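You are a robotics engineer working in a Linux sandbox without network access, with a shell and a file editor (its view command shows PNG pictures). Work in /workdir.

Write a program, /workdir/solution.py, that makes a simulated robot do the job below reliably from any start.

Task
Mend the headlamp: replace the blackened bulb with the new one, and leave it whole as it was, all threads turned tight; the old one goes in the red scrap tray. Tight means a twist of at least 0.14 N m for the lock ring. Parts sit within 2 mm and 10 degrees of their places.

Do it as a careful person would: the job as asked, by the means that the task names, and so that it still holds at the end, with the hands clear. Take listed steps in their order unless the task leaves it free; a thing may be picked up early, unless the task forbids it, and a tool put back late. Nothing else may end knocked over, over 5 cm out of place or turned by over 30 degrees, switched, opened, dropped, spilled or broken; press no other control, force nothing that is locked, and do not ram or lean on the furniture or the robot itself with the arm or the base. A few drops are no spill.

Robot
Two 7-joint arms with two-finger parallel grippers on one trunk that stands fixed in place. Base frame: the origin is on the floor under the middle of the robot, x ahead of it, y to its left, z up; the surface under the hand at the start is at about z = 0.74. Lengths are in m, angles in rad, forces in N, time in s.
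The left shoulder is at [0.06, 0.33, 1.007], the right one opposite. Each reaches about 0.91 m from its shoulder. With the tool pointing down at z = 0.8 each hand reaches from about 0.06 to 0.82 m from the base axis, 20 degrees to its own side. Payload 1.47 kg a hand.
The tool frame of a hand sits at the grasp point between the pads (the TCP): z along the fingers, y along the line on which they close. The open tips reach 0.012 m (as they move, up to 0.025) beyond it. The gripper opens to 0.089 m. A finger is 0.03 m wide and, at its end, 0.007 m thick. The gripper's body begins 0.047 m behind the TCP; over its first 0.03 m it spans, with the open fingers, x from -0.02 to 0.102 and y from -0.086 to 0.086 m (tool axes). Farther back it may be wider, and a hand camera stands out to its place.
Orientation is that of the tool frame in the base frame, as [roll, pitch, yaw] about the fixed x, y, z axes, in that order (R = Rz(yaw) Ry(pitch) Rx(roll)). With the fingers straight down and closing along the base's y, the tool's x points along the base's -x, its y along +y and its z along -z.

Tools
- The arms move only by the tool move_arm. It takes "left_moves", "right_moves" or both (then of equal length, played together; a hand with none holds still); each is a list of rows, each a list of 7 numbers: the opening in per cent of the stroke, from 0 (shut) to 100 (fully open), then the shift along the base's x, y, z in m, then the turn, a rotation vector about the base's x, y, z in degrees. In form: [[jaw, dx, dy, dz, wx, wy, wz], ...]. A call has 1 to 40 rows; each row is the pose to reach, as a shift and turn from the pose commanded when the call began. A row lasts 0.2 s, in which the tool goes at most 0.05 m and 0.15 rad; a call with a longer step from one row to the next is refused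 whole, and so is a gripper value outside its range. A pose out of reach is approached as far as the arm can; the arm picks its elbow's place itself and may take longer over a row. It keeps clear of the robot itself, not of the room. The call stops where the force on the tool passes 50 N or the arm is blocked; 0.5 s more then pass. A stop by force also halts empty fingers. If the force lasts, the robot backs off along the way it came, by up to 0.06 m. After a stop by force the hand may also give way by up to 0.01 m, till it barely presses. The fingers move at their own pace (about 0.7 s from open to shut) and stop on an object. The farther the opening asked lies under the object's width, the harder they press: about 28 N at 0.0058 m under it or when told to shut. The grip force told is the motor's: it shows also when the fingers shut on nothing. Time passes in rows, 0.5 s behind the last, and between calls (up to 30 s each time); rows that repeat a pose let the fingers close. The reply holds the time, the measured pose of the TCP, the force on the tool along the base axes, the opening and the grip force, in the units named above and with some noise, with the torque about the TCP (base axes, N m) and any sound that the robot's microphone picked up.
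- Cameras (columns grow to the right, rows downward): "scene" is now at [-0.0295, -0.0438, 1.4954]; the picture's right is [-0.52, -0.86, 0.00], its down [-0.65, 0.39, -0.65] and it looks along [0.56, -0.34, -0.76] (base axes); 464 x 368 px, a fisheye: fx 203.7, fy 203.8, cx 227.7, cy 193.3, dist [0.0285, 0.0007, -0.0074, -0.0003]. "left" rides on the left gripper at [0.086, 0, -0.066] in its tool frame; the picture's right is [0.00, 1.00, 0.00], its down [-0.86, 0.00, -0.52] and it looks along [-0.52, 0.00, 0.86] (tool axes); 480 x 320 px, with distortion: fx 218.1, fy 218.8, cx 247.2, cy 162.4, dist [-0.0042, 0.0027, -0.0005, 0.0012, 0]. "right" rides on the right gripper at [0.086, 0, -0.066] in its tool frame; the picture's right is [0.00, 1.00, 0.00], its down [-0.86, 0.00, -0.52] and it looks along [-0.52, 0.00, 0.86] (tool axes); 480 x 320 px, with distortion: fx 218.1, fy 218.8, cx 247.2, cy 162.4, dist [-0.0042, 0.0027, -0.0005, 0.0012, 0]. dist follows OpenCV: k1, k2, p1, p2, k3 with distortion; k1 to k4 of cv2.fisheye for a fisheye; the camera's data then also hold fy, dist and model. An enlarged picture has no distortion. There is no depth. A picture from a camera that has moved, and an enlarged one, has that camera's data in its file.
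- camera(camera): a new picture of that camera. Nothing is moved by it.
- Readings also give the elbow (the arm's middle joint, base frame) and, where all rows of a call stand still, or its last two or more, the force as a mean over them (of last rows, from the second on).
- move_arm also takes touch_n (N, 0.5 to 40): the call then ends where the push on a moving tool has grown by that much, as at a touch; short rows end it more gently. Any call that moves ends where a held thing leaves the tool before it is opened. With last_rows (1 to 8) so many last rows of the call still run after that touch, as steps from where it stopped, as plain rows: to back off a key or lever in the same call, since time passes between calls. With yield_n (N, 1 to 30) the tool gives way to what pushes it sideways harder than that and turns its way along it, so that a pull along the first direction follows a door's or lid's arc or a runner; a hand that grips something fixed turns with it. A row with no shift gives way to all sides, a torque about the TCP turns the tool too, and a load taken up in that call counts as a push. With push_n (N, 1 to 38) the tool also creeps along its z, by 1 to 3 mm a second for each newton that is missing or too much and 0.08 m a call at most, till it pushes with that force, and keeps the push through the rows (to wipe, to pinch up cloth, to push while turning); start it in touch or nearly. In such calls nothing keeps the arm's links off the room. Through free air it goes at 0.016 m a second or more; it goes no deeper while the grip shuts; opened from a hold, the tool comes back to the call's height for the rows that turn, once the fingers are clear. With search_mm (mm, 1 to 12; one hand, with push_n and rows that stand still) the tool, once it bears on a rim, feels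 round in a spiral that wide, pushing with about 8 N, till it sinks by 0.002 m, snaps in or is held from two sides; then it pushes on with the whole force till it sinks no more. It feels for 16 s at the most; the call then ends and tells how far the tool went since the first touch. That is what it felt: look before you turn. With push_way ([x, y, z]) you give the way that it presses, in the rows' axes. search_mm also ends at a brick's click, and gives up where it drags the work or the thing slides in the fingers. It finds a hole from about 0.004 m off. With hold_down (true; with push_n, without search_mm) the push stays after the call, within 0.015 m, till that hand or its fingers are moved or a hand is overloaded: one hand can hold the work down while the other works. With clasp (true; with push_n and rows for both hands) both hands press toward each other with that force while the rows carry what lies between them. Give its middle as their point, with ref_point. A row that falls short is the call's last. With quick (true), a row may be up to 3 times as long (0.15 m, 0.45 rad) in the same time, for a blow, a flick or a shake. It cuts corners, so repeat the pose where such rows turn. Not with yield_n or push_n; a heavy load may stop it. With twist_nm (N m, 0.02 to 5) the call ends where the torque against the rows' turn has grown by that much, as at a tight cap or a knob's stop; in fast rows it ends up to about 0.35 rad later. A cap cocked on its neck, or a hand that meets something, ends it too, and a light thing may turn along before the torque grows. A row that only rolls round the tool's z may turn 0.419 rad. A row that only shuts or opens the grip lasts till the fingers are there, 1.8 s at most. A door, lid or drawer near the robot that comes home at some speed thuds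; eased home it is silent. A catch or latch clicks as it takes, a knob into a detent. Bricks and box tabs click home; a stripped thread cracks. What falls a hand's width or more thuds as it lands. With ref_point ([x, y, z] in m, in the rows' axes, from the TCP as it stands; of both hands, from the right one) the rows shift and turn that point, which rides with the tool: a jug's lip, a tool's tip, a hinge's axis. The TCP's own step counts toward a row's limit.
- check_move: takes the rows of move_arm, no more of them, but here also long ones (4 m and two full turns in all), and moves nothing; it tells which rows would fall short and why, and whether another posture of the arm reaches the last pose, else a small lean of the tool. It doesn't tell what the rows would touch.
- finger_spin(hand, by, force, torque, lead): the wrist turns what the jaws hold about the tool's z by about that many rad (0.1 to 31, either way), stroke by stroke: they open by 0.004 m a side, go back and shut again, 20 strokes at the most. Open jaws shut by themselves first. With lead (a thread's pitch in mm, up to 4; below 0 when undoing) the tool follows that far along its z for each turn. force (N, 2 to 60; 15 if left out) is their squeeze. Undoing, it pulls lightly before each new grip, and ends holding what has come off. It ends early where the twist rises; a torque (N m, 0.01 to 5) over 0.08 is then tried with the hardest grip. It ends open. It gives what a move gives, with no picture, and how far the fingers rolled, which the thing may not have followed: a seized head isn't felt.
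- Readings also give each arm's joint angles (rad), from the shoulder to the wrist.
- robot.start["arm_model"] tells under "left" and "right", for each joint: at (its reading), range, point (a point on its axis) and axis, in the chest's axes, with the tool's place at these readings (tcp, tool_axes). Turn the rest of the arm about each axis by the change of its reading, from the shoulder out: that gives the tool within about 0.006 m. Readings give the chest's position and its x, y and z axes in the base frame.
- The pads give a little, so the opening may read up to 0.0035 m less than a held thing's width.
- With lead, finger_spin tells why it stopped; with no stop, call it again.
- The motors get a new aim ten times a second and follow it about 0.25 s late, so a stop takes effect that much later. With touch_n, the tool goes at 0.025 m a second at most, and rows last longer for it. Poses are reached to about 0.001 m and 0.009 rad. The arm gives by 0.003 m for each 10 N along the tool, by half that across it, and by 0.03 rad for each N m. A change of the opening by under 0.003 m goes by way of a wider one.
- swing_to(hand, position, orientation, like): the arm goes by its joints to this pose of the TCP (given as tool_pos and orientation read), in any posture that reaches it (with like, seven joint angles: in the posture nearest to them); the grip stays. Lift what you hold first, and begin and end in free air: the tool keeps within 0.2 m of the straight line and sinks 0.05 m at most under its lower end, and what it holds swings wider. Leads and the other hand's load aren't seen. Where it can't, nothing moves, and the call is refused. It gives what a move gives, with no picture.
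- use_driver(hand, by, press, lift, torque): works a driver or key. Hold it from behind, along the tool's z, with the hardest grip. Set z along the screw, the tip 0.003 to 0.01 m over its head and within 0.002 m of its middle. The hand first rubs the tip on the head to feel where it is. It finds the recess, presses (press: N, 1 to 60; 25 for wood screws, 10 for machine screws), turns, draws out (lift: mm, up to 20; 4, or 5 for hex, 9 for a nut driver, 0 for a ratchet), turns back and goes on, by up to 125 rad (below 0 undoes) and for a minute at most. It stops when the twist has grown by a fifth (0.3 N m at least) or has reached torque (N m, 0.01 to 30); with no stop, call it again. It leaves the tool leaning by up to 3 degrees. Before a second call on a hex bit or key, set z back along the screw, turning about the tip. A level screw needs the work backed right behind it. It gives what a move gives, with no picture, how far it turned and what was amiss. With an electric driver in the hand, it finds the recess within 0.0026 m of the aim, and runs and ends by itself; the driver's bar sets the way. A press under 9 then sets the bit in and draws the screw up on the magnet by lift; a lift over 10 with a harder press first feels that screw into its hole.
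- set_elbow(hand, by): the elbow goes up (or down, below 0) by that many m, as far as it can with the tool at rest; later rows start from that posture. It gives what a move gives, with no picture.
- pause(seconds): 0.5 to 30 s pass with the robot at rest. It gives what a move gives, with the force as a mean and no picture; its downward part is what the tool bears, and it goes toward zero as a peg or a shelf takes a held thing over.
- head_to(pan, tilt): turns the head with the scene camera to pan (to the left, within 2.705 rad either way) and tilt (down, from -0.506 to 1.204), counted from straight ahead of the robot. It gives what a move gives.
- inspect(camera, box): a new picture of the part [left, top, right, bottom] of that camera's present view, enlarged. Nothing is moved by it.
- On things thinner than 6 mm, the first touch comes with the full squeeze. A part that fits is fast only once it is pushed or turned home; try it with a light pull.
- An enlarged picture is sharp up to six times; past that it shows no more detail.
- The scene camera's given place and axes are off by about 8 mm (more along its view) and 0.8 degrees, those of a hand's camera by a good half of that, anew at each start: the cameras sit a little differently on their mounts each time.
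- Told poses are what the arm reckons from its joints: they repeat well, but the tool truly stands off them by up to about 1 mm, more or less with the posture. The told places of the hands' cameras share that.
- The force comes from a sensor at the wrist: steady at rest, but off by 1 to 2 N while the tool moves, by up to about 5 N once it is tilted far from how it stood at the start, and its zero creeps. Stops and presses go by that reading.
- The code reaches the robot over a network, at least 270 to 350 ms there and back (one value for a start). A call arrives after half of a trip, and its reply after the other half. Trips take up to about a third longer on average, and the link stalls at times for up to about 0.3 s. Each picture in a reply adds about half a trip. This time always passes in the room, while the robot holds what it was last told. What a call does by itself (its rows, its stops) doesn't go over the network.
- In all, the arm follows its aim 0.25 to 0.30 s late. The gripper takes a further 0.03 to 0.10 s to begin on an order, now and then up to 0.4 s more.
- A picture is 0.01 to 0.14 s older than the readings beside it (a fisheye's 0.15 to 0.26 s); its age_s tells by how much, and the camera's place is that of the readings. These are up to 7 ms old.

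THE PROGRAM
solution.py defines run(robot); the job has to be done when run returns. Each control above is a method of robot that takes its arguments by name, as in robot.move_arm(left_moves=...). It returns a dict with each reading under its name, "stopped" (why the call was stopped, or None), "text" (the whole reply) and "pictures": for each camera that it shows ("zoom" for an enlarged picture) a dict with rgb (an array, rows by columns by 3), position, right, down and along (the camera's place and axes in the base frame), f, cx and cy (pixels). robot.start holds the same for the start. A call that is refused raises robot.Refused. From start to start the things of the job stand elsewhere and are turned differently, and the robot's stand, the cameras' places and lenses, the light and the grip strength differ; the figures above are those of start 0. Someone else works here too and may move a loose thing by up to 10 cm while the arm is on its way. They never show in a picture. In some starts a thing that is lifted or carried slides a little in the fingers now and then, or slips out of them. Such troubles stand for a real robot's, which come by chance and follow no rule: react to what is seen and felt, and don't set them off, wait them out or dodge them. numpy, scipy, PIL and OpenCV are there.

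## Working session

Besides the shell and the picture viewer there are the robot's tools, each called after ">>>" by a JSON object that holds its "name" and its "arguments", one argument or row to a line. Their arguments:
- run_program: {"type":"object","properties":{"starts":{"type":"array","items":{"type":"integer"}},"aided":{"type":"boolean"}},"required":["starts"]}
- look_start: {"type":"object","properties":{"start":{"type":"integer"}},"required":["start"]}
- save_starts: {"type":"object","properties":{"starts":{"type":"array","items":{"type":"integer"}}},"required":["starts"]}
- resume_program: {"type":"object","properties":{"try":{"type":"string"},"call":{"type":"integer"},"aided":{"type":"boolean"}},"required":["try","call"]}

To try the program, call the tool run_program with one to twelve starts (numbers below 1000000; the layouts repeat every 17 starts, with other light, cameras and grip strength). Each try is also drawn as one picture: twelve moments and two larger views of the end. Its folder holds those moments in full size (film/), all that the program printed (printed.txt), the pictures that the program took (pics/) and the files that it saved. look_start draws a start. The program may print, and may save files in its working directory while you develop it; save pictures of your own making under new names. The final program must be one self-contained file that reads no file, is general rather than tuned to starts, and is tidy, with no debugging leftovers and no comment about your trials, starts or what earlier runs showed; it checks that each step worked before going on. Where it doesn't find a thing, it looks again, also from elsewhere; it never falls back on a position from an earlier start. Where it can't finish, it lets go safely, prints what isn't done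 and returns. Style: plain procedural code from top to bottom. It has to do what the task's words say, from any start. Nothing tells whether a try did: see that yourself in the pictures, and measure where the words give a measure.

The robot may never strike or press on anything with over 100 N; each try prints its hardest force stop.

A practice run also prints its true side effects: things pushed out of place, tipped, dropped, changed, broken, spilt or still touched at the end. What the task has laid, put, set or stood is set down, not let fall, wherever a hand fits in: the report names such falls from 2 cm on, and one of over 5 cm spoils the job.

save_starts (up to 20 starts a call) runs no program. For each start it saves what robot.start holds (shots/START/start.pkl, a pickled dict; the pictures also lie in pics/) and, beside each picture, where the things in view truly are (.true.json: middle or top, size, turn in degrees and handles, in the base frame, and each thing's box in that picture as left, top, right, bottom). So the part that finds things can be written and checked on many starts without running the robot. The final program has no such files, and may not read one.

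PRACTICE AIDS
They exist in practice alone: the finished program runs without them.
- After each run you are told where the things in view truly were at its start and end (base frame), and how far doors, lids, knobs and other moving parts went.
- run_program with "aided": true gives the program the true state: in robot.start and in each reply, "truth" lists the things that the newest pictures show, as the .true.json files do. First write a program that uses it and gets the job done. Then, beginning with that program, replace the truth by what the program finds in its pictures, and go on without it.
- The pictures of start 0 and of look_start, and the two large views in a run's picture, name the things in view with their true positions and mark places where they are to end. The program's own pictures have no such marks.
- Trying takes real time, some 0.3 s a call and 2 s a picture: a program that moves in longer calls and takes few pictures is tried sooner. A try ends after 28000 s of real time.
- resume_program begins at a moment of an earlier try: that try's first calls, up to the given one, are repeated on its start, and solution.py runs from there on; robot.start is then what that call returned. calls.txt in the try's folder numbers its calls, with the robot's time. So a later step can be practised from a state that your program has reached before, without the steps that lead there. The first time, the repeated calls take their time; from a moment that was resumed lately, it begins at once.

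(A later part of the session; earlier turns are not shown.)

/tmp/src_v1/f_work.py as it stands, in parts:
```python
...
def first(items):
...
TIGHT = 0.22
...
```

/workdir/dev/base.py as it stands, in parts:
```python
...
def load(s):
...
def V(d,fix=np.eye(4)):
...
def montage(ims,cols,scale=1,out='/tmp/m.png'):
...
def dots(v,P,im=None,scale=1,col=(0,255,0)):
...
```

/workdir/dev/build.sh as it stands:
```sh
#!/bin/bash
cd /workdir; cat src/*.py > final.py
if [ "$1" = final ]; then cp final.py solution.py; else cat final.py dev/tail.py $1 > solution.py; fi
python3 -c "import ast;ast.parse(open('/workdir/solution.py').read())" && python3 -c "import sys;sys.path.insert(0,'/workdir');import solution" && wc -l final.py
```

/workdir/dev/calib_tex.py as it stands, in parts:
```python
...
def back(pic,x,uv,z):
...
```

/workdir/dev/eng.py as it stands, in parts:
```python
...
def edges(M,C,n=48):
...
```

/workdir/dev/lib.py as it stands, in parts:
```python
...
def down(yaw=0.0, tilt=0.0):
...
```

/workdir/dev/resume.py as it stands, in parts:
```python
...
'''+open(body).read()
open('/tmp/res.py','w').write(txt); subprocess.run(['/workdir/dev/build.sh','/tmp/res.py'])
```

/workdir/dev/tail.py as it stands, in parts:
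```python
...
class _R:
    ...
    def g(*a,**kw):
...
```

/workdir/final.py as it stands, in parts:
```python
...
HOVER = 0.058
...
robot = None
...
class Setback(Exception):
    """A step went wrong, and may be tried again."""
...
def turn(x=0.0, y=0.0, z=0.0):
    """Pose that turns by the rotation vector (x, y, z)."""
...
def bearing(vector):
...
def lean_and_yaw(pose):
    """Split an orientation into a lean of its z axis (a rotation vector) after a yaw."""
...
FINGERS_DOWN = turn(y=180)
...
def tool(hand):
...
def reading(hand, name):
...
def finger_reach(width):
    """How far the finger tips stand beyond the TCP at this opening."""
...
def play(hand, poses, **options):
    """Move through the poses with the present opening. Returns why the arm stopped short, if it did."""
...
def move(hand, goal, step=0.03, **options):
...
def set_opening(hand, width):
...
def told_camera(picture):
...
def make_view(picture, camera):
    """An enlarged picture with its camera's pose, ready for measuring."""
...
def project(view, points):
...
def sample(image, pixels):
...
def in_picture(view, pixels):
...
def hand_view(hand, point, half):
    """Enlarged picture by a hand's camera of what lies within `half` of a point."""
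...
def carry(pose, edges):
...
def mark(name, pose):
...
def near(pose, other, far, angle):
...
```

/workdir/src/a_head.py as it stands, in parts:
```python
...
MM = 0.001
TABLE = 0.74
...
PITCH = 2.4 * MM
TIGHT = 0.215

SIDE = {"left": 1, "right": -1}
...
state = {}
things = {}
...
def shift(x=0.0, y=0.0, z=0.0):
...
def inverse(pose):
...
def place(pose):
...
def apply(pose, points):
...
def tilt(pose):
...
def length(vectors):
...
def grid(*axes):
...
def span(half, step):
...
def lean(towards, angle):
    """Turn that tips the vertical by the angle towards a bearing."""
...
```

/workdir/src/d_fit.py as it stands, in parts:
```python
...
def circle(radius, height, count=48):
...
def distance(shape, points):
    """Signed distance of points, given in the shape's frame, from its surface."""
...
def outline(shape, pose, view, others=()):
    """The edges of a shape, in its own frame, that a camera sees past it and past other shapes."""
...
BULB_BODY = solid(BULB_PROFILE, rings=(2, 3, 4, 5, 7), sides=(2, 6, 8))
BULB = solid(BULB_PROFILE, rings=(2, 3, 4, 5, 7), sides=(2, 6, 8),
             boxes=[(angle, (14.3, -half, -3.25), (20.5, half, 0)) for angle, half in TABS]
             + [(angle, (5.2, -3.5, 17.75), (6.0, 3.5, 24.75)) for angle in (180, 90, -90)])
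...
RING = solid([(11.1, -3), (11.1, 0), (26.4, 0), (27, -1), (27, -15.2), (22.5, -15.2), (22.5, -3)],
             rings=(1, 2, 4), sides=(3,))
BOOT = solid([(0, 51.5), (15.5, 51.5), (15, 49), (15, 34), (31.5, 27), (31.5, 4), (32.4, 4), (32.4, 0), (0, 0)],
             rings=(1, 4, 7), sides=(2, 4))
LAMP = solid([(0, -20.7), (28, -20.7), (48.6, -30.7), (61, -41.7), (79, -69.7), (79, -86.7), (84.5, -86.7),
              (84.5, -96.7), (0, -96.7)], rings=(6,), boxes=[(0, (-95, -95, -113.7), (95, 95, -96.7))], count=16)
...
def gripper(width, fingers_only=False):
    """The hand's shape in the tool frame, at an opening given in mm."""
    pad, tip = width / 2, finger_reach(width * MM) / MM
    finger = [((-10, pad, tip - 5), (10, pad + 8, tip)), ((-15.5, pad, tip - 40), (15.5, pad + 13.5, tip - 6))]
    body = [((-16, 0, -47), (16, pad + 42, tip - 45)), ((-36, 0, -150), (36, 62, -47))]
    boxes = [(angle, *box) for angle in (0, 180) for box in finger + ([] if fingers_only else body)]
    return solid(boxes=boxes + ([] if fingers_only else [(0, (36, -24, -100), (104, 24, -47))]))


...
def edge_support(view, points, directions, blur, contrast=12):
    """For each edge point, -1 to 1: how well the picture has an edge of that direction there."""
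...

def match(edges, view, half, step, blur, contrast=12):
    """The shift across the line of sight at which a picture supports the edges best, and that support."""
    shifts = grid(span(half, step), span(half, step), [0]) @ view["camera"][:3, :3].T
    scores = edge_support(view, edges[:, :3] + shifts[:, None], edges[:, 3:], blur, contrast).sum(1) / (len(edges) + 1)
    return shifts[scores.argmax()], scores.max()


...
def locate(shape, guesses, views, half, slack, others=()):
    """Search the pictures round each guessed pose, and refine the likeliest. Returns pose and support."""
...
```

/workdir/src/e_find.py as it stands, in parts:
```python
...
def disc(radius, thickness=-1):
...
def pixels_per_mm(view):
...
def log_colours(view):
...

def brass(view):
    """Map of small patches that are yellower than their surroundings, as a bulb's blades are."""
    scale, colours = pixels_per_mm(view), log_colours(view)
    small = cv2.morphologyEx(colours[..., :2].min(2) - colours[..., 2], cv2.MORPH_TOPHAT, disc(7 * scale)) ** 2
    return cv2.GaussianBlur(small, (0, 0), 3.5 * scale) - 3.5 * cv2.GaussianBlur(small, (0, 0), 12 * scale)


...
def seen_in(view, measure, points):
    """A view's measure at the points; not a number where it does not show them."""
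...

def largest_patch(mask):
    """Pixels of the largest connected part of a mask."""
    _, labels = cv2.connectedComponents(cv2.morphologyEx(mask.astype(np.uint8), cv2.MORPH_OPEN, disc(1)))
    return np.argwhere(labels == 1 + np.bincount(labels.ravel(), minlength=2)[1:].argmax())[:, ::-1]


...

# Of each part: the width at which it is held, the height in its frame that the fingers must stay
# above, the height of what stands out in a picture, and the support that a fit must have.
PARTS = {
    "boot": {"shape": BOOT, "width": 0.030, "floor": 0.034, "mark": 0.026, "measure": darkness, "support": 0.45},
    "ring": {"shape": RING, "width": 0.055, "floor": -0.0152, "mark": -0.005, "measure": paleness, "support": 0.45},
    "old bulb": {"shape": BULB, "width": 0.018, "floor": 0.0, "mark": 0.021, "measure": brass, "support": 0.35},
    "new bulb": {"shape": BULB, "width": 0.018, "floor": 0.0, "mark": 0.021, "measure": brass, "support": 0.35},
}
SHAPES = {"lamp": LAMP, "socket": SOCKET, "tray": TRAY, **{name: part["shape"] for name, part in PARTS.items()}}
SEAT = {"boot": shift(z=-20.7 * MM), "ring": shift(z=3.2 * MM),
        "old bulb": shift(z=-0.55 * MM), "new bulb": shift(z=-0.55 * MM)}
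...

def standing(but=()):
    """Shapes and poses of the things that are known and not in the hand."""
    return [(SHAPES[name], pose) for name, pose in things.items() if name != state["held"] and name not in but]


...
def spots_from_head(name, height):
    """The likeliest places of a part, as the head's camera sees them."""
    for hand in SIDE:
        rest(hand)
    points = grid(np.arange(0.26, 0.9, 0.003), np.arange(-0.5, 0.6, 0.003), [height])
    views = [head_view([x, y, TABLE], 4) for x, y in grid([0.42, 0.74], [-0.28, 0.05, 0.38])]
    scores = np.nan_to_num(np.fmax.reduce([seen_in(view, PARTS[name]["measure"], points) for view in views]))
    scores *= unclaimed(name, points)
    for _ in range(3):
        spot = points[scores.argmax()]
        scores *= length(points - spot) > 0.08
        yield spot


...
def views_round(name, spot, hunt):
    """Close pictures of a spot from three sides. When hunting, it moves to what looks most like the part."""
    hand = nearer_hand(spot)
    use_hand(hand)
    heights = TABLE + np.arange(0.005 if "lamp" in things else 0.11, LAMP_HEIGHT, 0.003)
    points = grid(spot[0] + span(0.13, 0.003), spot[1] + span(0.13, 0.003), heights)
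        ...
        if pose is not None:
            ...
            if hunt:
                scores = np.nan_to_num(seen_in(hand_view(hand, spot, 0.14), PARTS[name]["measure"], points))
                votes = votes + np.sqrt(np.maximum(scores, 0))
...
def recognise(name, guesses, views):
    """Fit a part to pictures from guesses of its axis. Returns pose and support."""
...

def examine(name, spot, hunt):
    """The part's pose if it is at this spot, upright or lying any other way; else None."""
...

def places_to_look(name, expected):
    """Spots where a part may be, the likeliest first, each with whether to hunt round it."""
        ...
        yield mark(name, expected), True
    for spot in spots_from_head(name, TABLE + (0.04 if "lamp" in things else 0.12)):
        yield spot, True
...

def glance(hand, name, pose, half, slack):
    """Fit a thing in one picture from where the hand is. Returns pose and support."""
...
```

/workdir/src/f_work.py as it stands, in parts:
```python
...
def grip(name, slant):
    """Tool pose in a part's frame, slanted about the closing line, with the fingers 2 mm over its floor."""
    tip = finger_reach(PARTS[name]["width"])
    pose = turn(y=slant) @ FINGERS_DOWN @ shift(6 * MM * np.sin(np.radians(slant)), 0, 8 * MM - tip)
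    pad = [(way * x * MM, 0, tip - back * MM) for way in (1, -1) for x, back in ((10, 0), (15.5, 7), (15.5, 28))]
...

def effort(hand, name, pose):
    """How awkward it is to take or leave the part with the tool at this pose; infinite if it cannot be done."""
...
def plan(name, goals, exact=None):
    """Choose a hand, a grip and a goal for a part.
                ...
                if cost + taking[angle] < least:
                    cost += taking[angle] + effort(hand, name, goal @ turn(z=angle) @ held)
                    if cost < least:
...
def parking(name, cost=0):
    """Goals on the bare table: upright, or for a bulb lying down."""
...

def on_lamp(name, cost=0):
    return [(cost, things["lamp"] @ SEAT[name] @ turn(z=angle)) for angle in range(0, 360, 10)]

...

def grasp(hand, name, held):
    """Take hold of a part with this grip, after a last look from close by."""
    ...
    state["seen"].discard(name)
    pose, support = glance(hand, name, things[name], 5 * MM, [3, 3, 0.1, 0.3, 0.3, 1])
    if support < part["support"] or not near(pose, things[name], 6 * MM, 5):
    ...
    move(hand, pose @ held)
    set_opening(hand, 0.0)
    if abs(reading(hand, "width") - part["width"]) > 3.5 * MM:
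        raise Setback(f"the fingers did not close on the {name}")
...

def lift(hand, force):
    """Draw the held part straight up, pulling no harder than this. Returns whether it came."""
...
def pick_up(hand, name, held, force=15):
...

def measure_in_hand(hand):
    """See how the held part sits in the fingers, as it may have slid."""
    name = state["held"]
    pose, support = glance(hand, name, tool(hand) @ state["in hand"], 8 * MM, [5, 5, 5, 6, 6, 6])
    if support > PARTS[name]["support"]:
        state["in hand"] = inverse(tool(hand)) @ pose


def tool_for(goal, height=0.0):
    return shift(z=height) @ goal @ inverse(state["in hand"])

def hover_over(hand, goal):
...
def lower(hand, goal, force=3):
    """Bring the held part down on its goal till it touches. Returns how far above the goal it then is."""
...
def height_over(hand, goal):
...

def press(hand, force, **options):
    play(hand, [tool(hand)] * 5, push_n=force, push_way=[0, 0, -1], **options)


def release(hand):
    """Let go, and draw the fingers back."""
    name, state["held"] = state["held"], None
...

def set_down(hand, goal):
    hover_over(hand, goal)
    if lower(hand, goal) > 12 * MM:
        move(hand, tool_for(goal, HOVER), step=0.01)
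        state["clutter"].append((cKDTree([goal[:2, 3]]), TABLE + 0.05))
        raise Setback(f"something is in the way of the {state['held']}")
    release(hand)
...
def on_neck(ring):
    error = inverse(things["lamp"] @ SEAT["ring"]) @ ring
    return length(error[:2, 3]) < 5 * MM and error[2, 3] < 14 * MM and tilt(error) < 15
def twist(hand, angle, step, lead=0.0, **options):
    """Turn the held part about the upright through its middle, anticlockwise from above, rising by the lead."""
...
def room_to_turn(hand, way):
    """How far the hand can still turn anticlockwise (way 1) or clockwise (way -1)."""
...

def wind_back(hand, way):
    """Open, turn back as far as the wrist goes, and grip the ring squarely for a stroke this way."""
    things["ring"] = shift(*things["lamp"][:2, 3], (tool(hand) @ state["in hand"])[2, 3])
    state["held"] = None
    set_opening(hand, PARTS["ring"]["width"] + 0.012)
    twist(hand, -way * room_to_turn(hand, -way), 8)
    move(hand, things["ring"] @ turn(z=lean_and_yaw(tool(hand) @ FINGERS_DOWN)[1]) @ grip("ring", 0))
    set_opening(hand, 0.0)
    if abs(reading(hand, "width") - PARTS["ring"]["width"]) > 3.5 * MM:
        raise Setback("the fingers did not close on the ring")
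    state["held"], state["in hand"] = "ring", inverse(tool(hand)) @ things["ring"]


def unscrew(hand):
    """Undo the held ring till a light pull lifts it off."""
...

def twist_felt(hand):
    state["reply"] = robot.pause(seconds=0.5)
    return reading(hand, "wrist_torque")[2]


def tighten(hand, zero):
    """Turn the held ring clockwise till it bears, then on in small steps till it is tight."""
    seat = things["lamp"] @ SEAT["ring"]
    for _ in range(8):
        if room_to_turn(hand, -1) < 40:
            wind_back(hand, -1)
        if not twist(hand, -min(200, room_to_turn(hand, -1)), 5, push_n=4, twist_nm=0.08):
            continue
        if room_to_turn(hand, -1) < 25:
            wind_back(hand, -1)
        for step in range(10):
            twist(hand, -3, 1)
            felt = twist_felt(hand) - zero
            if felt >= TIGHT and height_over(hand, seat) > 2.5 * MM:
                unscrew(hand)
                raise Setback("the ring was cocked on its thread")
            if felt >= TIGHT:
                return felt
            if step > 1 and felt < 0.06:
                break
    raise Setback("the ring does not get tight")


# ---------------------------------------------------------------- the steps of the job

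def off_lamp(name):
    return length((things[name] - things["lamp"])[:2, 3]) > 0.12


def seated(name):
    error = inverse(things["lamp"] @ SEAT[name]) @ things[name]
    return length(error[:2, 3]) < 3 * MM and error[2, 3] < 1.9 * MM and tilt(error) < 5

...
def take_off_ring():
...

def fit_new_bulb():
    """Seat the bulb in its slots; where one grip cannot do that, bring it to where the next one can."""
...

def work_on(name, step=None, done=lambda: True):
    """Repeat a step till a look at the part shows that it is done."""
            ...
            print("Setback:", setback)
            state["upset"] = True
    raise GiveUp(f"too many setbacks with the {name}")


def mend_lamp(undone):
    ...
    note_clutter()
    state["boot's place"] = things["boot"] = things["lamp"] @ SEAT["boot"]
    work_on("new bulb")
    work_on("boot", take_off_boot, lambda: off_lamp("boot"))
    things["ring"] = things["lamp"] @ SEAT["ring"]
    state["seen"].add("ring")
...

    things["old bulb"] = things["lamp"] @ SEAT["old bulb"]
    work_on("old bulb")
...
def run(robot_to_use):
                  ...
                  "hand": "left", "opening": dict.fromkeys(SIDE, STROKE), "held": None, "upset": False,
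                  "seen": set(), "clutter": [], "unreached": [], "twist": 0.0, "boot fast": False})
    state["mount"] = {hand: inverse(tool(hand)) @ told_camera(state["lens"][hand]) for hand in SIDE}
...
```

View /tmp/m.png

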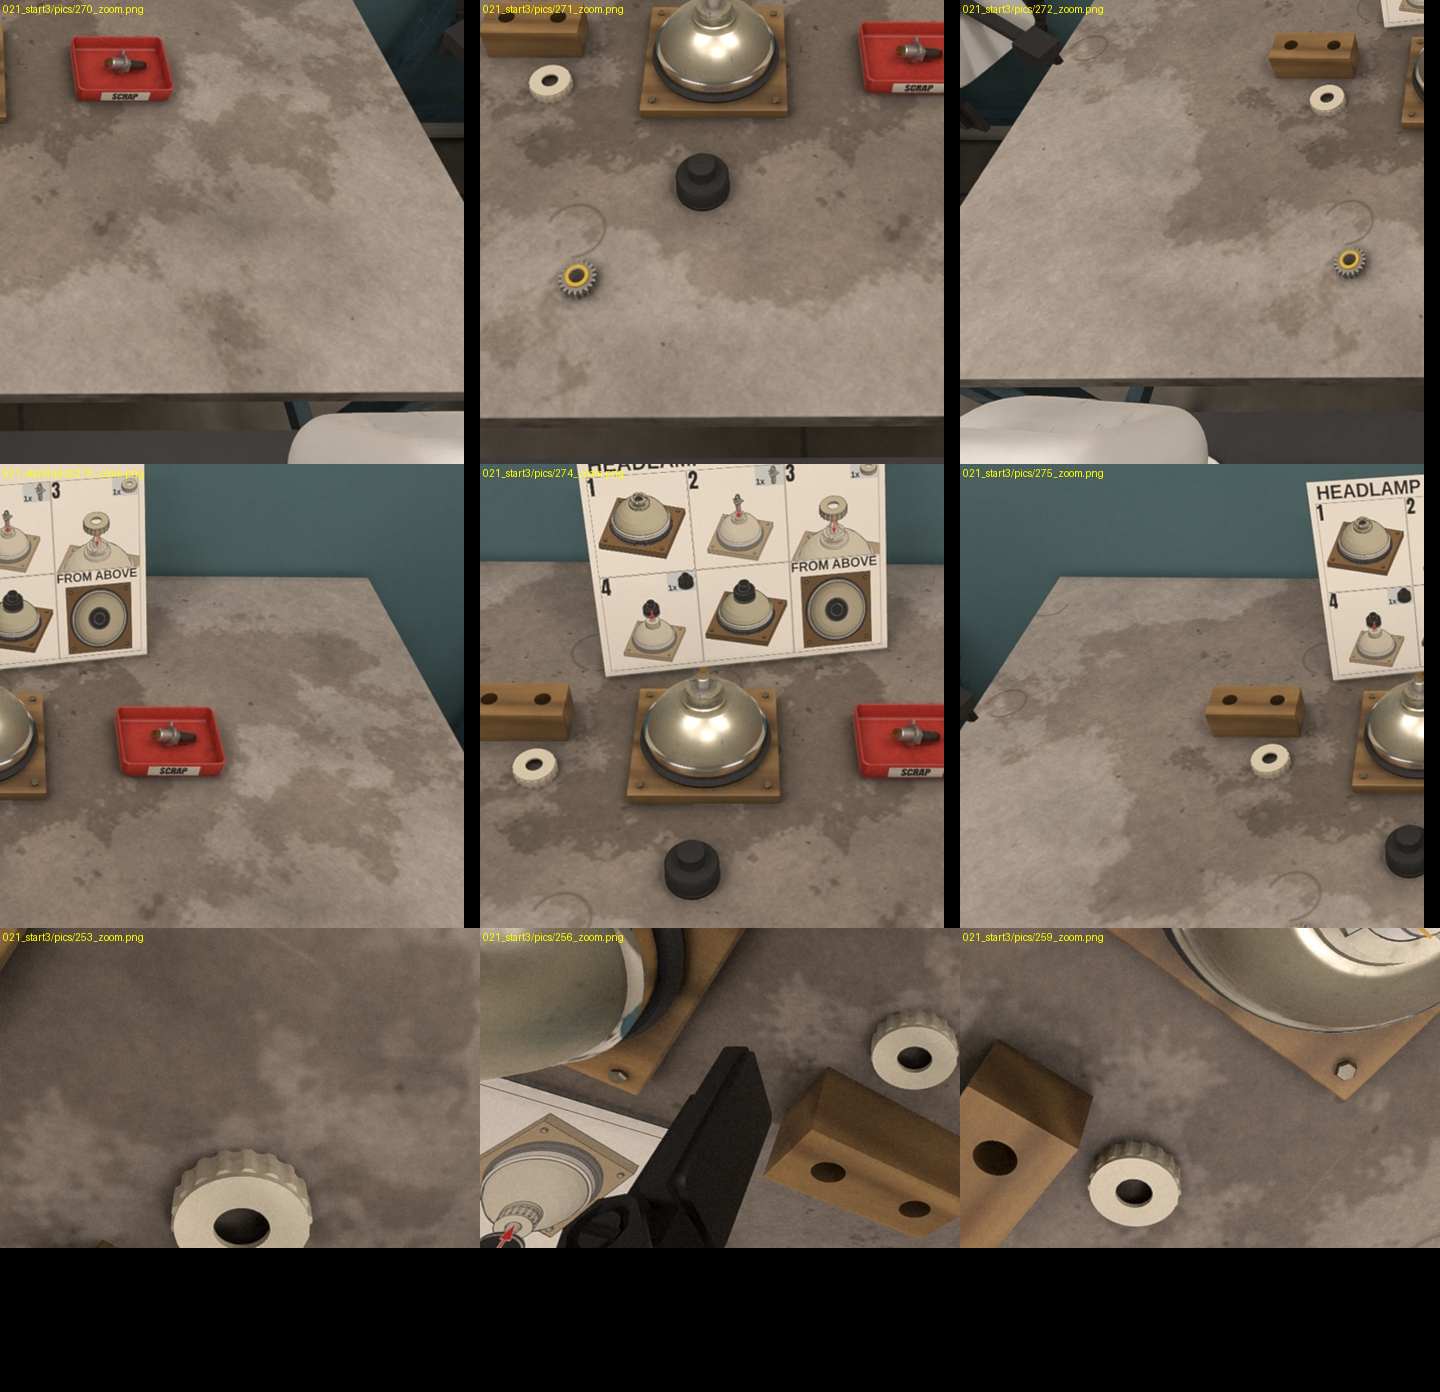

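```bash
cd /workdir && cp -r src /tmp/src_v2 && python3 - <<'E'
import re
def sub(f,a,b,n=1):
    s=open(f).read(); assert s.count(a)>=1,(f,a); assert n!=1 or s.count(a)==1,(f,a,s.count(a)); open(f,'w').write(s.replace(a,b))
sub('src/a_head.py','TIGHT = 0.215\n','THREAD = 532\nTIGHT = 0.2\n')
d='src/d_fit.py'
sub(d,"finger = [((-10, pad, tip - 5), (10, pad + 8, tip)), ((-15.5, pad, tip - 40), (15.5, pad + 13.5, tip - 6))]",
      "finger = [((-15.5, pad, tip - 5), (15.5, pad + 8, tip)), ((-15.5, pad, tip - 40), (15.5, pad + 13.5, tip - 6))]")
sub(d,"""    scores = edge_support(view, edges[:, :3] + shifts[:, None], edges[:, 3:], blur, contrast).sum(1) / (len(edges) + 1)
""","""    scores = edge_support(view, edges[:, :3] + shifts[:, None], edges[:, 3:], blur).sum(1) / max(len(edges), 50)
""")
sub(d,"def match(edges, view, half, step, blur, contrast=12):","def match(edges, view, half, step, blur):")
e='src/e_find.py'
s=open(e).read()
i=s.index('def brass(view):'); j=s.index('def largest_patch')
s=s[:i]+'''def seen_in(view, image, points):
    """An image of the view's size, read where the points show; not a number where they do not."""
    pixels = project(view, points)
    return np.where(in_picture(view, pixels), sample(image, pixels), np.nan)


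def brass(view, points):
    """How much yellower than its surroundings a small patch at each point is, as a bulb's blades are."""
    scale, colours = pixels_per_mm(view), log_colours(view)
    small = cv2.morphologyEx(colours[..., :2].min(2) - colours[..., 2], cv2.MORPH_TOPHAT, disc(7 * scale)) ** 2
    image = cv2.GaussianBlur(small, (0, 0), 3.5 * scale) - 3.5 * cv2.GaussianBlur(small, (0, 0), 12 * scale)
    return seen_in(view, image, points)


def darkness(view, points):
    """How much darker than everything round it a patch of the boot's size at each point is."""
    scale = pixels_per_mm(view)
    tone = cv2.GaussianBlur(log_colours(view).mean(2), (0, 0), 12 * scale)
    return seen_in(view, cv2.erode(tone, disc(60 * scale, 1)) - tone, points)


def pale_band(view, points):
    """How much paler than its hole and its surroundings a level band of the ring's size round each point is."""
    tone = log_colours(view).mean(2)
    hole, band, outside = (np.sort([seen_in(view, tone, points + offset) for offset in circle(radius, 0, 8)[:, :3]], 0)
                           for radius in (4 * MM, 19 * MM, 42 * MM))
    return band[1] - np.maximum(hole[4], outside[5])


'''+s[j:]
s=s.replace('"mark": -0.005, "measure": paleness','"mark": 0.0, "measure": pale_band')
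s=s.replace('''def standing(but=()):''','''def home(name):
    """A part's place in the lamp. The turn of the round parts is counted from how they sat at first."""
    lamp = things["lamp"]
    return (lamp if SHAPES[name] is BULB else shift(*place(lamp))) @ SEAT[name]


def standing(but=()):''')
s=s.replace('''np.fmax.reduce([seen_in(view, PARTS[name]["measure"], points) for view in views])''','''np.fmax.reduce([PARTS[name]["measure"](view, points) for view in views])''')
s=s.replace('''np.nan_to_num(seen_in(hand_view(hand, spot, 0.14), PARTS[name]["measure"], points))''','''np.nan_to_num(PARTS[name]["measure"](hand_view(hand, spot, 0.14), points))''')
i=s.index('def examine(name'); j=s.index('def places_to_look')
s=s[:i]+'''def possible(name, pose, slack):
    """Whether a part can have this pose: on the lamp's axis, or else sunk into neither lamp nor table."""
    if "lamp" not in things or length((pose - things["lamp"])[:2, 3]) < 0.012 and pose[2, 3] > TABLE + 0.08:
        return True
    points = apply(pose, SHAPES[name]["points"])
    return min(points[:, 2].min() - TABLE, distance(LAMP, apply(inverse(things["lamp"]), points)).min()) > -slack


def examine(name, spot, hunt):
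    """The part's pose if it is at this spot, upright or lying any other way; else None."""
    views, spot = views_round(name, spot, hunt)
    upright = shift(*spot) @ shift(z=-PARTS[name]["mark"])
    leaning = [shift(*spot) @ lean(towards, angle) @ shift(z=-PARTS[name]["mark"]) for angle in range(12, 181, 12)
               for towards in np.linspace(0, 360, 1 + int(30 * np.sin(np.radians(angle))), endpoint=False)]
    best, most = None, PARTS[name]["support"]
    for guesses in [upright], leaning:
        guesses = [guess for guess in guesses if possible(name, guess, 14 * MM)]
        if guesses and len(views) > 1:
            pose, support = recognise(name, guesses, views)
            if support > most and possible(name, pose, 5 * MM):
                best, most = pose, support
                if tilt(pose) < 3 and support > PARTS[name]["support"] + 0.1:
                    break
    return best


'''+s[j:]
s=s.replace('''spots_from_head(name, TABLE + (0.04 if "lamp" in things else 0.12))''','''spots_from_head(name, TABLE + (PARTS[name]["height"] if "lamp" in things else 0.12))''')
i=s.index('def glance(')
s=s[:i]+'''def glance(hand, name, guesses, half, slack):
    """Fit a thing in one picture from where the hand is. Returns pose and support."""
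    view = hand_view(hand, apply(guesses[0], SHAPES[name]["points"].mean(0)), 0.042)
    others = standing(but=[name]) + [(gripper(round(float(reading(hand, "width")) / MM), True), tool(hand))]
    if state["held"] not in (None, name):
        others.append((SHAPES[state["held"]], tool(hand) @ state["in hand"]))
    return locate(SHAPES[name], guesses, [view], half, slack, others)
'''
i=s.index('# Of each part'); j=s.index('SHAPES = {')
s=s[:i]+'''# Of each part: the width at which it is held, the height in its frame that the fingers must stay
# above, the measure by which it stands out in a picture, the height of that mark in its frame and
# over the table, and the support that a fit must have.
PARTS = {name: dict(zip(("shape", "width", "floor", "measure", "mark", "height", "support"), row)) for name, *row in [
    ("boot", BOOT, 0.030, 0.034, darkness, 0.026, 0.026, 0.45),
    ("ring", RING, 0.055, -0.0152, pale_band, 0.0, 0.015, 0.45),
    ("old bulb", BULB, 0.018, 0.0, brass, 0.021, 0.04, 0.35),
    ("new bulb", BULB, 0.018, 0.0, brass, 0.021, 0.04, 0.35)]}
'''+s[j:]
open(e,'w').write(s)
E
python3 - <<'E'
import sys; sys.path.insert(0,'/workdir/dev')
from base import *
import json
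from PIL import Image
def pic(R,n):
    p=json.load(open(f'{R}/pics/{n}_zoom.json')); p['rgb']=np.array(Image.open(f'{R}/pics/{n}_zoom.png').convert('RGB')); return make_view(p,told_camera(p))
R='/workdir/runs/021_start3'
views=[pic(R,n) for n in range(270,276)]
points = grid(np.arange(0.26, 0.9, 0.003), np.arange(-0.5, 0.6, 0.003), [TABLE+0.015])
t=time.time(); scores = np.nan_to_num(np.fmax.reduce([pale_band(view, points) for view in views])); print(time.time()-t)
for _ in range(4):
    k=scores.argmax(); print(points[k],scores[k]); scores*=length(points-points[k])>0.08
spot=np.array([0.5704,0.2302,0.755])
points = grid(spot[0] + span(0.13, 0.003), spot[1] + span(0.13, 0.003), TABLE+np.arange(0.005,0.145,0.003))
votes=-0.002*length(points-spot)
for n in (256,259):
    t=time.time(); sc=np.nan_to_num(pale_band(pic(R,n),points)); votes=votes+np.sqrt(np.maximum(sc,0)); print(n,points[sc.argmax()],sc.max(),points[votes.argmax()],time.time()-t)
# visible edge counts
for f in sorted(glob.glob('/workdir/runs/021_start9/fit_*.pkl')):
    D=pickle.load(open(f,'rb')); sh={'body':BULB_BODY,'bulb':BULB}.get(D['shape']) or SHAPES[D['shape']]
    oth=[(SHAPES[s] if isinstance(s,str) else s,p) for s,p in D['others'] if s is not None]
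    print(D['shape'],[len(outline(sh,D['pose'],V(v),oth)) for v in D['views']],end='; ')
E
```

```text
0.6264278888702393
[0.611 0.277 0.755] 0.6757097
[ 0.455 -0.275  0.755] 0.06003666
[0.755 0.055 0.755] 0.051930904
[ 0.593 -0.437  0.755] 0.03953314
256 [0.621 0.275 0.751] 0.6287794 [0.621 0.275 0.751] 0.5850656032562256
259 [0.618 0.272 0.745] 0.6159401 [0.621 0.275 0.751] 0.5374433994293213
boot [155, 155, 152]; body [173, 201, 193]; bulb [277, 341, 329]; boot [150]; boot [127]; boot [155, 155, 156]; ring [137]; ring [137]; ring [138, 137, 138]; body [145, 149, 155]; bulb [267, 272, 265]; bulb [229]; bulb [315]; body [193, 191, 200]; bulb [321, 340, 332]; bulb [329]; bulb [239]; body [177, 176, 193]; bulb [311, 289, 327]; bulb [343]; body [178, 176, 195]; bulb [315, 287, 328]; bulb [344]; body [177, 176, 193]; bulb [303, 284, 329]; bulb [344]; bulb [346]; socket [210]; body [157, 157, 155]; bulb [298, 300, 300]; bulb [282]; bulb [274]; socket [194]; body [147, 155, 151]; bulb [279, 286, 277]; ring [137]; ring [137]; ring [123, 121, 123]; boot [150]; boot [127]; boot [155, 155, 155]; 
```

```bash
cd /workdir && python3 - <<'E'
def sub(f,a,b):
    s=open(f).read(); assert s.count(a)==1,(f,a,s.count(a)); open(f,'w').write(s.replace(a,b))
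def block(f,a,b,new):
    s=open(f).read(); i=s.index(a); j=s.index(b,i); open(f,'w').write(s[:i]+new+s[j:])
sub('src/d_fit.py','max(len(edges), 50)','max(len(edges), 100)')
f='src/f_work.py'
block(f,'    tip = finger_reach(PARTS[name]["width"])\n    pose = turn','def effort','''    tips = shift(x=-np.sign(slant) * min(8, 15.5 * (1 - np.cos(np.radians(slant)))) * MM) @ turn(y=slant) @ FINGERS_DOWN
    lowest = apply(tips, grid([-15.5 * MM, 15.5 * MM], [0], [-28 * MM, 0]))[:, 2].min()
    return shift(z=PARTS[name]["floor"] + 2 * MM - lowest) @ tips @ shift(z=-finger_reach(PARTS[name]["width"]))


''')
sub(f,'cost += taking[angle] + effort(hand, name, goal @ turn(z=angle) @ held)','cost += taking[angle] + 1.1 * effort(hand, name, goal @ turn(z=angle) @ held)')
sub(f,'return [(cost, things["lamp"] @ SEAT[name] @ turn(z=angle)) for angle in range(0, 360, 10)]','return [(cost, home(name) @ turn(z=angle)) for angle in range(0, 360, 10)]')
sub(f,'def on_lamp(name, cost=0):','def on_lamp(name, cost):')
sub(f,'glance(hand, name, things[name], 5 * MM','glance(hand, name, [things[name]], 5 * MM')
block(f,'def measure_in_hand','def tool_for','''def measure_in_hand(hand):
    """See how the held part sits in the fingers, as it may have slid."""
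    name = state["held"]
    guesses = [shift(z=-slid * MM) @ tool(hand) @ state["in hand"] for slid in (0, 3, 6, 9)]
    pose, support = glance(hand, name, guesses, 6 * MM, [5, 5, 5, 6, 6, 6])
    if support > PARTS[name]["support"]:
        state["in hand"] = inverse(tool(hand)) @ pose


''')
block(f,'def press(','def release','''def press(hand, force, **options):
    """Let the hand creep till it presses down with this force; below 0, till it pulls."""
    play(hand, [tool(hand)] * 5, push_n=abs(force), push_way=[0, 0, -1 if force > 0 else 1], **options)


''')
sub(f,'error = inverse(things["lamp"] @ SEAT["ring"]) @ ring','error = inverse(home("ring")) @ ring')
block(f,'def wind_back','def unscrew','''def wind_back(hand, way):
    """Open, turn back as far as the wrist goes, and grip the ring squarely for a stroke this way."""
    ring = tool(hand) @ state["in hand"]
    middle = shift(*things["lamp"][:2, 3], ring[2, 3])
    things["ring"], state["held"] = middle @ turn(z=lean_and_yaw(ring)[1]), None
    set_opening(hand, PARTS["ring"]["width"] + 0.012)
    twist(hand, -way * room_to_turn(hand, -way), 8)
    move(hand, middle @ turn(z=lean_and_yaw(tool(hand) @ FINGERS_DOWN)[1]) @ grip("ring", 0))
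    close_on(hand, "ring")


''')
block(f,'    set_opening(hand, 0.0)\n    if abs(reading(hand, "width") - part["width"])','def lift','''    close_on(hand, name)


''')
sub(f,'def grasp(hand, name, held):','''def close_on(hand, name):
    set_opening(hand, 0.0)
    if abs(reading(hand, "width") - PARTS[name]["width"]) > 3.5 * MM:
        raise Setback(f"the fingers did not close on the {name}")
    state["held"], state["in hand"] = name, inverse(tool(hand)) @ things[name]


def grasp(hand, name, held):''')
block(f,'def twist_felt','# ---------------------------------------------------------------- the steps','''def twist_felt(hand):
    """The torque on the hand about the upright, as a mean of some readings."""
    torques = []
    for _ in range(3):
        state["reply"] = robot.pause(seconds=0.5)
        torques.append(reading(hand, "wrist_torque")[2])
    return np.mean(torques)


def snug(hand, zero):
    """Turn the held ring on in small steps till it is tight or runs free again. Returns the twist."""
    if room_to_turn(hand, -1) < 30:
        wind_back(hand, -1)
    for step in range(10):
        twist(hand, -3, 1)
        felt = twist_felt(hand) - zero
        if felt >= TIGHT or step > 1 and felt < 0.06:
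            break
    return felt


def tighten(hand, zero):
    """Screw the held ring down. It clamps only if it sits low and also resists being turned back."""
    for _ in range(8):
        if room_to_turn(hand, -1) < 40:
            wind_back(hand, -1)
        if twist(hand, -room_to_turn(hand, -1), 5, push_n=4, twist_nm=0.08) and snug(hand, zero) >= TIGHT:
            twist(hand, 4, 1)
            if zero - twist_felt(hand) > 0.1 and height_over(hand, home("ring")) < 2.5 * MM:
                return snug(hand, zero)
            state["thread"] += 60
            unscrew(hand)
            raise Setback("the ring has stopped without clamping")
    raise Setback("the ring does not get tight")


''')
sub(f,'error = inverse(things["lamp"] @ SEAT[name]) @ things[name]','error = inverse(home(name)) @ things[name]')
block(f,'def fit_new_bulb','def work_on','''def back_off(hand, goal, trouble):
    move(hand, tool_for(goal, HOVER), step=0.01)
    raise Setback(trouble)


def fit_new_bulb():
    """Seat the bulb in its slots; where one grip cannot do that, bring it to where the next one can."""
    hand, held, goal = plan("new bulb", on_lamp("new bulb", 40) + parking("new bulb", 150), home("new bulb"))
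    pick_up(hand, "new bulb", held)
    if off_lamp(goal):
        return set_down(hand, goal)
    aligned = near(goal, home("new bulb"), 0.01, 3)
    hover_over(hand, goal)
    socket, support = glance(hand, "socket", [things["lamp"]], 4 * MM, [3, 3, 0.3, 0.02, 0.02, 3])
    if support > 0.3:
        goal = socket @ inverse(things["lamp"]) @ goal
    if lower(hand, goal, 5) > 14 * MM:
        back_off(hand, goal, "the new bulb has missed the socket")
    measure_in_hand(hand)
    for angle in (0, 2.5, -5):
        if aligned and height_over(hand, goal) > 1.8 * MM:
            twist(hand, angle, 1, twist_nm=0.05)
            press(hand, 8, search_mm=2)
            press(hand, 2)
    release(hand)


def fit_ring():
    """Start the ring on its thread so that it ends as it sat, and turn it tight."""
    if state["twist"]:
        state["twist"] = 0.0
        return take_off_ring()
    hand, held, goal = plan("ring", on_lamp("ring", 60), home("ring") @ turn(z=state["thread"]))
    if on_neck(things["ring"]):
        grasp(hand, "ring", held)
        zero = twist_felt(hand)
    else:
        pick_up(hand, "ring", held)
        hover_over(hand, goal)
        zero = twist_felt(hand)
        if lower(hand, goal, 4) > 6 * MM:
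            press(hand, 6, search_mm=3)
        if height_over(hand, goal) > 13 * MM:
            back_off(hand, goal, "the ring has missed the neck")
    state["twist"] = tighten(hand, zero)
    release(hand)


def fit_boot():
    """Push the boot home, and try it with a light pull."""
    hand, held, goal = plan("boot", on_lamp("boot", 20) + parking("boot", 150), home("boot"))
    pick_up(hand, "boot", held, 30)
    if off_lamp(goal):
        return set_down(hand, goal)
    hover_over(hand, goal)
    if lower(hand, goal, 4) > 4 * MM:
        press(hand, 10, search_mm=4)
    press(hand, 12)
    pushed = height_over(hand, goal)
    press(hand, -3)
    if height_over(hand, goal) > min(pushed, 8 * MM) + 2 * MM:
        back_off(hand, goal, "the boot does not stay on")
    press(hand, 1)
    state["boot fast"] = True
    release(hand)


''')
block(f,'def off_lamp','def seated','''def off_lamp(pose):
    return length((pose - things["lamp"])[:2, 3]) > 0.1


''')
s=open(f).read()
for n in ('boot','ring','old bulb'): s=s.replace(f'off_lamp("{n}")',f'off_lamp(things["{n}"])')
s=s.replace('state["boot\'s place"] = things["boot"] = things["lamp"] @ SEAT["boot"]','things["boot"] = home("boot")')
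s=s.replace('things["ring"] = things["lamp"] @ SEAT["ring"]','things["ring"] = home("ring")').replace('things["old bulb"] = things["lamp"] @ SEAT["old bulb"]','things["old bulb"] = home("old bulb")')
s=s.replace('''            state["upset"] = True
    raise GiveUp''','''            state["upset"] = True
            state["seen"].discard(name)
    raise GiveUp''')
s=s.replace('"twist": 0.0,','"thread": THREAD, "twist": 0.0,')
s=s.replace('''        move(hand, tool_for(goal, HOVER), step=0.01)
        state["clutter"].append((cKDTree([goal[:2, 3]]), TABLE + 0.05))
        raise Setback(f"something is in the way of the {state['held']}")''','''        state["clutter"].append((cKDTree([goal[:2, 3]]), TABLE + 0.05))
        back_off(hand, goal, f"something is in the way of the {state['held']}")''')
bo='''def back_off(hand, goal, trouble):
    move(hand, tool_for(goal, HOVER), step=0.01)
    raise Setback(trouble)


'''
s=s.replace(bo,''); s=s.replace('def set_down(',bo+'def set_down(')
open(f,'w').write(s)
E
grep -n 'SEAT\[' src/f_work.py; dev/build.sh; python3 - <<'E'
import sys; sys.path.insert(0,'/workdir/dev')
from base import *
things['lamp']=things['socket']=shift(0.6596,-0.05,0.853)
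state['held']=None
for f in ['043','085']:
    D=pickle.load(open(f'/workdir/runs/021_start0/fit_{f}_body.pkl','rb'))
    vs=[V(d) for d in D['views']]; spot=place(D['guesses'][0]@shift(z=0.021))
    views_round=lambda *a:(vs,spot)
    _r=recognise if f=='043' else _r
    def recognise(*a):
        x=_r(*a); print(len(a[1]),place(x[0]),tilt(x[0]),x[1]); return x
    t=time.time(); p=examine('new bulb',spot,True); print(spot,p is not None,time.time()-t)
for s in (0,8,25,45,65,95,-45): print(s,place(grip('new bulb',s))*1000)
E
```

```text
294:    things["lamp"] = things["socket"] = shift(*place(part)) @ turn(z=lean_and_yaw(part)[1]) @ inverse(SEAT[name])
1289 final.pyTraceback (most recent call last):
  File "<stdin>", line 12, in <module>
  File "all", line 763, in examine
  File "all", line 727, in views_round
  File "all", line 645, in use_hand
  File "all", line 639, in rest
  File "all", line 115, in tool
KeyError: 'reply'
```

```bash
cd /workdir && python3 - <<'E'
import sys; sys.path.insert(0,'/workdir/dev')
import base
from base import *
things['lamp']=things['socket']=shift(0.6596,-0.05,0.853)
state['held']=None
_r=recognise
def rec(*a):
    x=_r(*a); print(len(a[1]),place(x[0]),tilt(x[0]),x[1]); return x
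base.recognise=rec
for f in ['043','085']:
    D=pickle.load(open(f'/workdir/runs/021_start0/fit_{f}_body.pkl','rb'))
    vs=[V(d) for d in D['views']]; spot=place(D['guesses'][0]@shift(z=0.021))
    base.views_round=lambda *a:(vs,spot)
    t=time.time(); p=examine('new bulb',spot,True); print(spot,p is not None,time.time()-t)
for s in (0,8,25,45,65,95,-45): print(s,place(grip('new bulb',s))*1000)
E
```

```text
195 [ 0.562 -0.01   0.764] 41.29913988428692 0.19125817044683846
[ 0.581 -0.011  0.784] False 9.514096736907959
179 [ 0.565 -0.004  0.77 ] 51.95348868732651 0.4357335678821268
[ 0.581 -0.012  0.781] True 9.249383449554443
0 [-0.  0. 27.]
8 [ 3.328  0.    28.914]
25 [ 9.113  0.    31.208]
45 [13.138  0.    30.638]
65 [14.658  0.    26.613]
95 [16.905  0.    17.702]
-45 [-13.138   0.     30.638]
```

```bash
cd /workdir && cat > /tmp/t1.py <<'E'
import sys; sys.path.insert(0,'/workdir/dev')
import base
from base import *
things['lamp']=things['socket']=shift(0.6596,-0.05,0.853)
state['held']=None
name='new bulb'
D=pickle.load(open(f'/workdir/runs/021_start0/fit_085_body.pkl','rb'))
vs=[V(d) for d in D['views']]; spot=place(D['guesses'][0]@shift(z=0.021))
base.views_round=lambda *a:(vs,spot)
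true=examine('new bulb',spot,True); print(place(true),tilt(true),bearing(true[:3,2]),mark(name,true))
D=pickle.load(open(f'/workdir/runs/021_start0/fit_043_body.pkl','rb'))
views=[V(d) for d in D['views']]; spot=place(D['guesses'][0]@shift(z=0.021))
others=standing(but=[name])
p,s=locate(BULB,[true],views,0.004,[5]*6,others); print(place(p),tilt(p),s,mark(name,p))
pb,s=locate(BULB_BODY,[true],views,0.004,[5]*6,others); print(place(pb),tilt(pb),s)
montage([dots(v,apply(p,outline(BULB,p,v,others)[:,:3])) for v in views],3,1)
guesses=[shift(*spot) @ lean(towards, angle) @ shift(z=-PARTS[name]["mark"]) for angle in range(12, 181, 12) for towards in np.linspace(0, 360, 1 + int(30 * np.sin(np.radians(angle))), endpoint=False)]
guesses=[g for g in guesses if possible(name,g,0.014)]
for half in (0.009,0.012):
  pixel = length(place(guesses[0]) - place(views[0]["camera"])) / views[0]["f"]
  for blur in (1.5,2,3,4):
    trials=[(g,[match(carry(g,outline(BULB_BODY,g,v,others)),v,half,1.3*blur*pixel,blur) for v in views]) for g in guesses]
    trials.sort(key=lambda t:-sum(s for _,s in t[1]))
    print(half,blur,pixel,[(round(np.degrees(np.arccos(g[:3,2]@p[:3,2]))),round(sum(s for _,s in m),2)) for g,m in trials[:8]])
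E
python3 /tmp/t1.py
```

```text
[ 0.565 -0.004  0.77 ] 51.95348868732651 -30.949443356935085 [ 0.579 -0.013  0.783]
[ 0.565 -0.005  0.771] 52.0867658387312 0.45912386562040663 [ 0.579 -0.013  0.784]
[ 0.565 -0.005  0.771] 52.09456013756611 0.4010856750296936
0.009 1.5 0.00032450087689539394 [(4, np.float64(1.01)), (18, np.float64(0.82)), (25, np.float64(0.81)), (27, np.float64(0.75)), (8, np.float64(0.75)), (17, np.float64(0.75)), (13, np.float64(0.72)), (38, np.float64(0.72))]
0.009 2 0.00032450087689539394 [(4, np.float64(1.0)), (18, np.float64(0.88)), (25, np.float64(0.87)), (17, np.float64(0.83)), (8, np.float64(0.78)), (27, np.float64(0.78)), (13, np.float64(0.77)), (24, np.float64(0.76))]
0.009 3 0.00032450087689539394 [(18, np.float64(0.96)), (17, np.float64(0.94)), (25, np.float64(0.93)), (4, np.float64(0.92)), (27, np.float64(0.86)), (24, np.float64(0.82)), (8, np.float64(0.79)), (13, np.float64(0.78))]
0.009 4 0.00032450087689539394 [(18, np.float64(0.95)), (4, np.float64(0.95)), (17, np.float64(0.92)), (25, np.float64(0.91)), (27, np.float64(0.91)), (24, np.float64(0.82)), (37, np.float64(0.79)), (80, np.float64(0.79))]
0.012 1.5 0.00032450087689539394 [(4, np.float64(1.01)), (18, np.float64(0.84)), (38, np.float64(0.81)), (25, np.float64(0.81)), (107, np.float64(0.78)), (27, np.float64(0.75)), (110, np.float64(0.75)), (8, np.float64(0.75))]
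0.012 2 0.00032450087689539394 [(4, np.float64(1.01)), (18, np.float64(0.91)), (25, np.float64(0.87)), (38, np.float64(0.84)), (17, np.float64(0.83)), (60, np.float64(0.81)), (110, np.float64(0.78)), (8, np.float64(0.78))]
0.012 3 0.00032450087689539394 [(18, np.float64(0.98)), (4, np.float64(0.97)), (17, np.float64(0.94)), (25, np.float64(0.93)), (60, np.float64(0.89)), (27, np.float64(0.87)), (13, np.float64(0.83)), (109, np.float64(0.83))]
0.012 4 0.00032450087689539394 [(4, np.float64(1.0)), (18, np.float64(0.98)), (27, np.float64(0.98)), (60, np.float64(0.98)), (25, np.float64(0.94)), (17, np.float64(0.92)), (109, np.float64(0.9)), (48, np.float64(0.88))]
```

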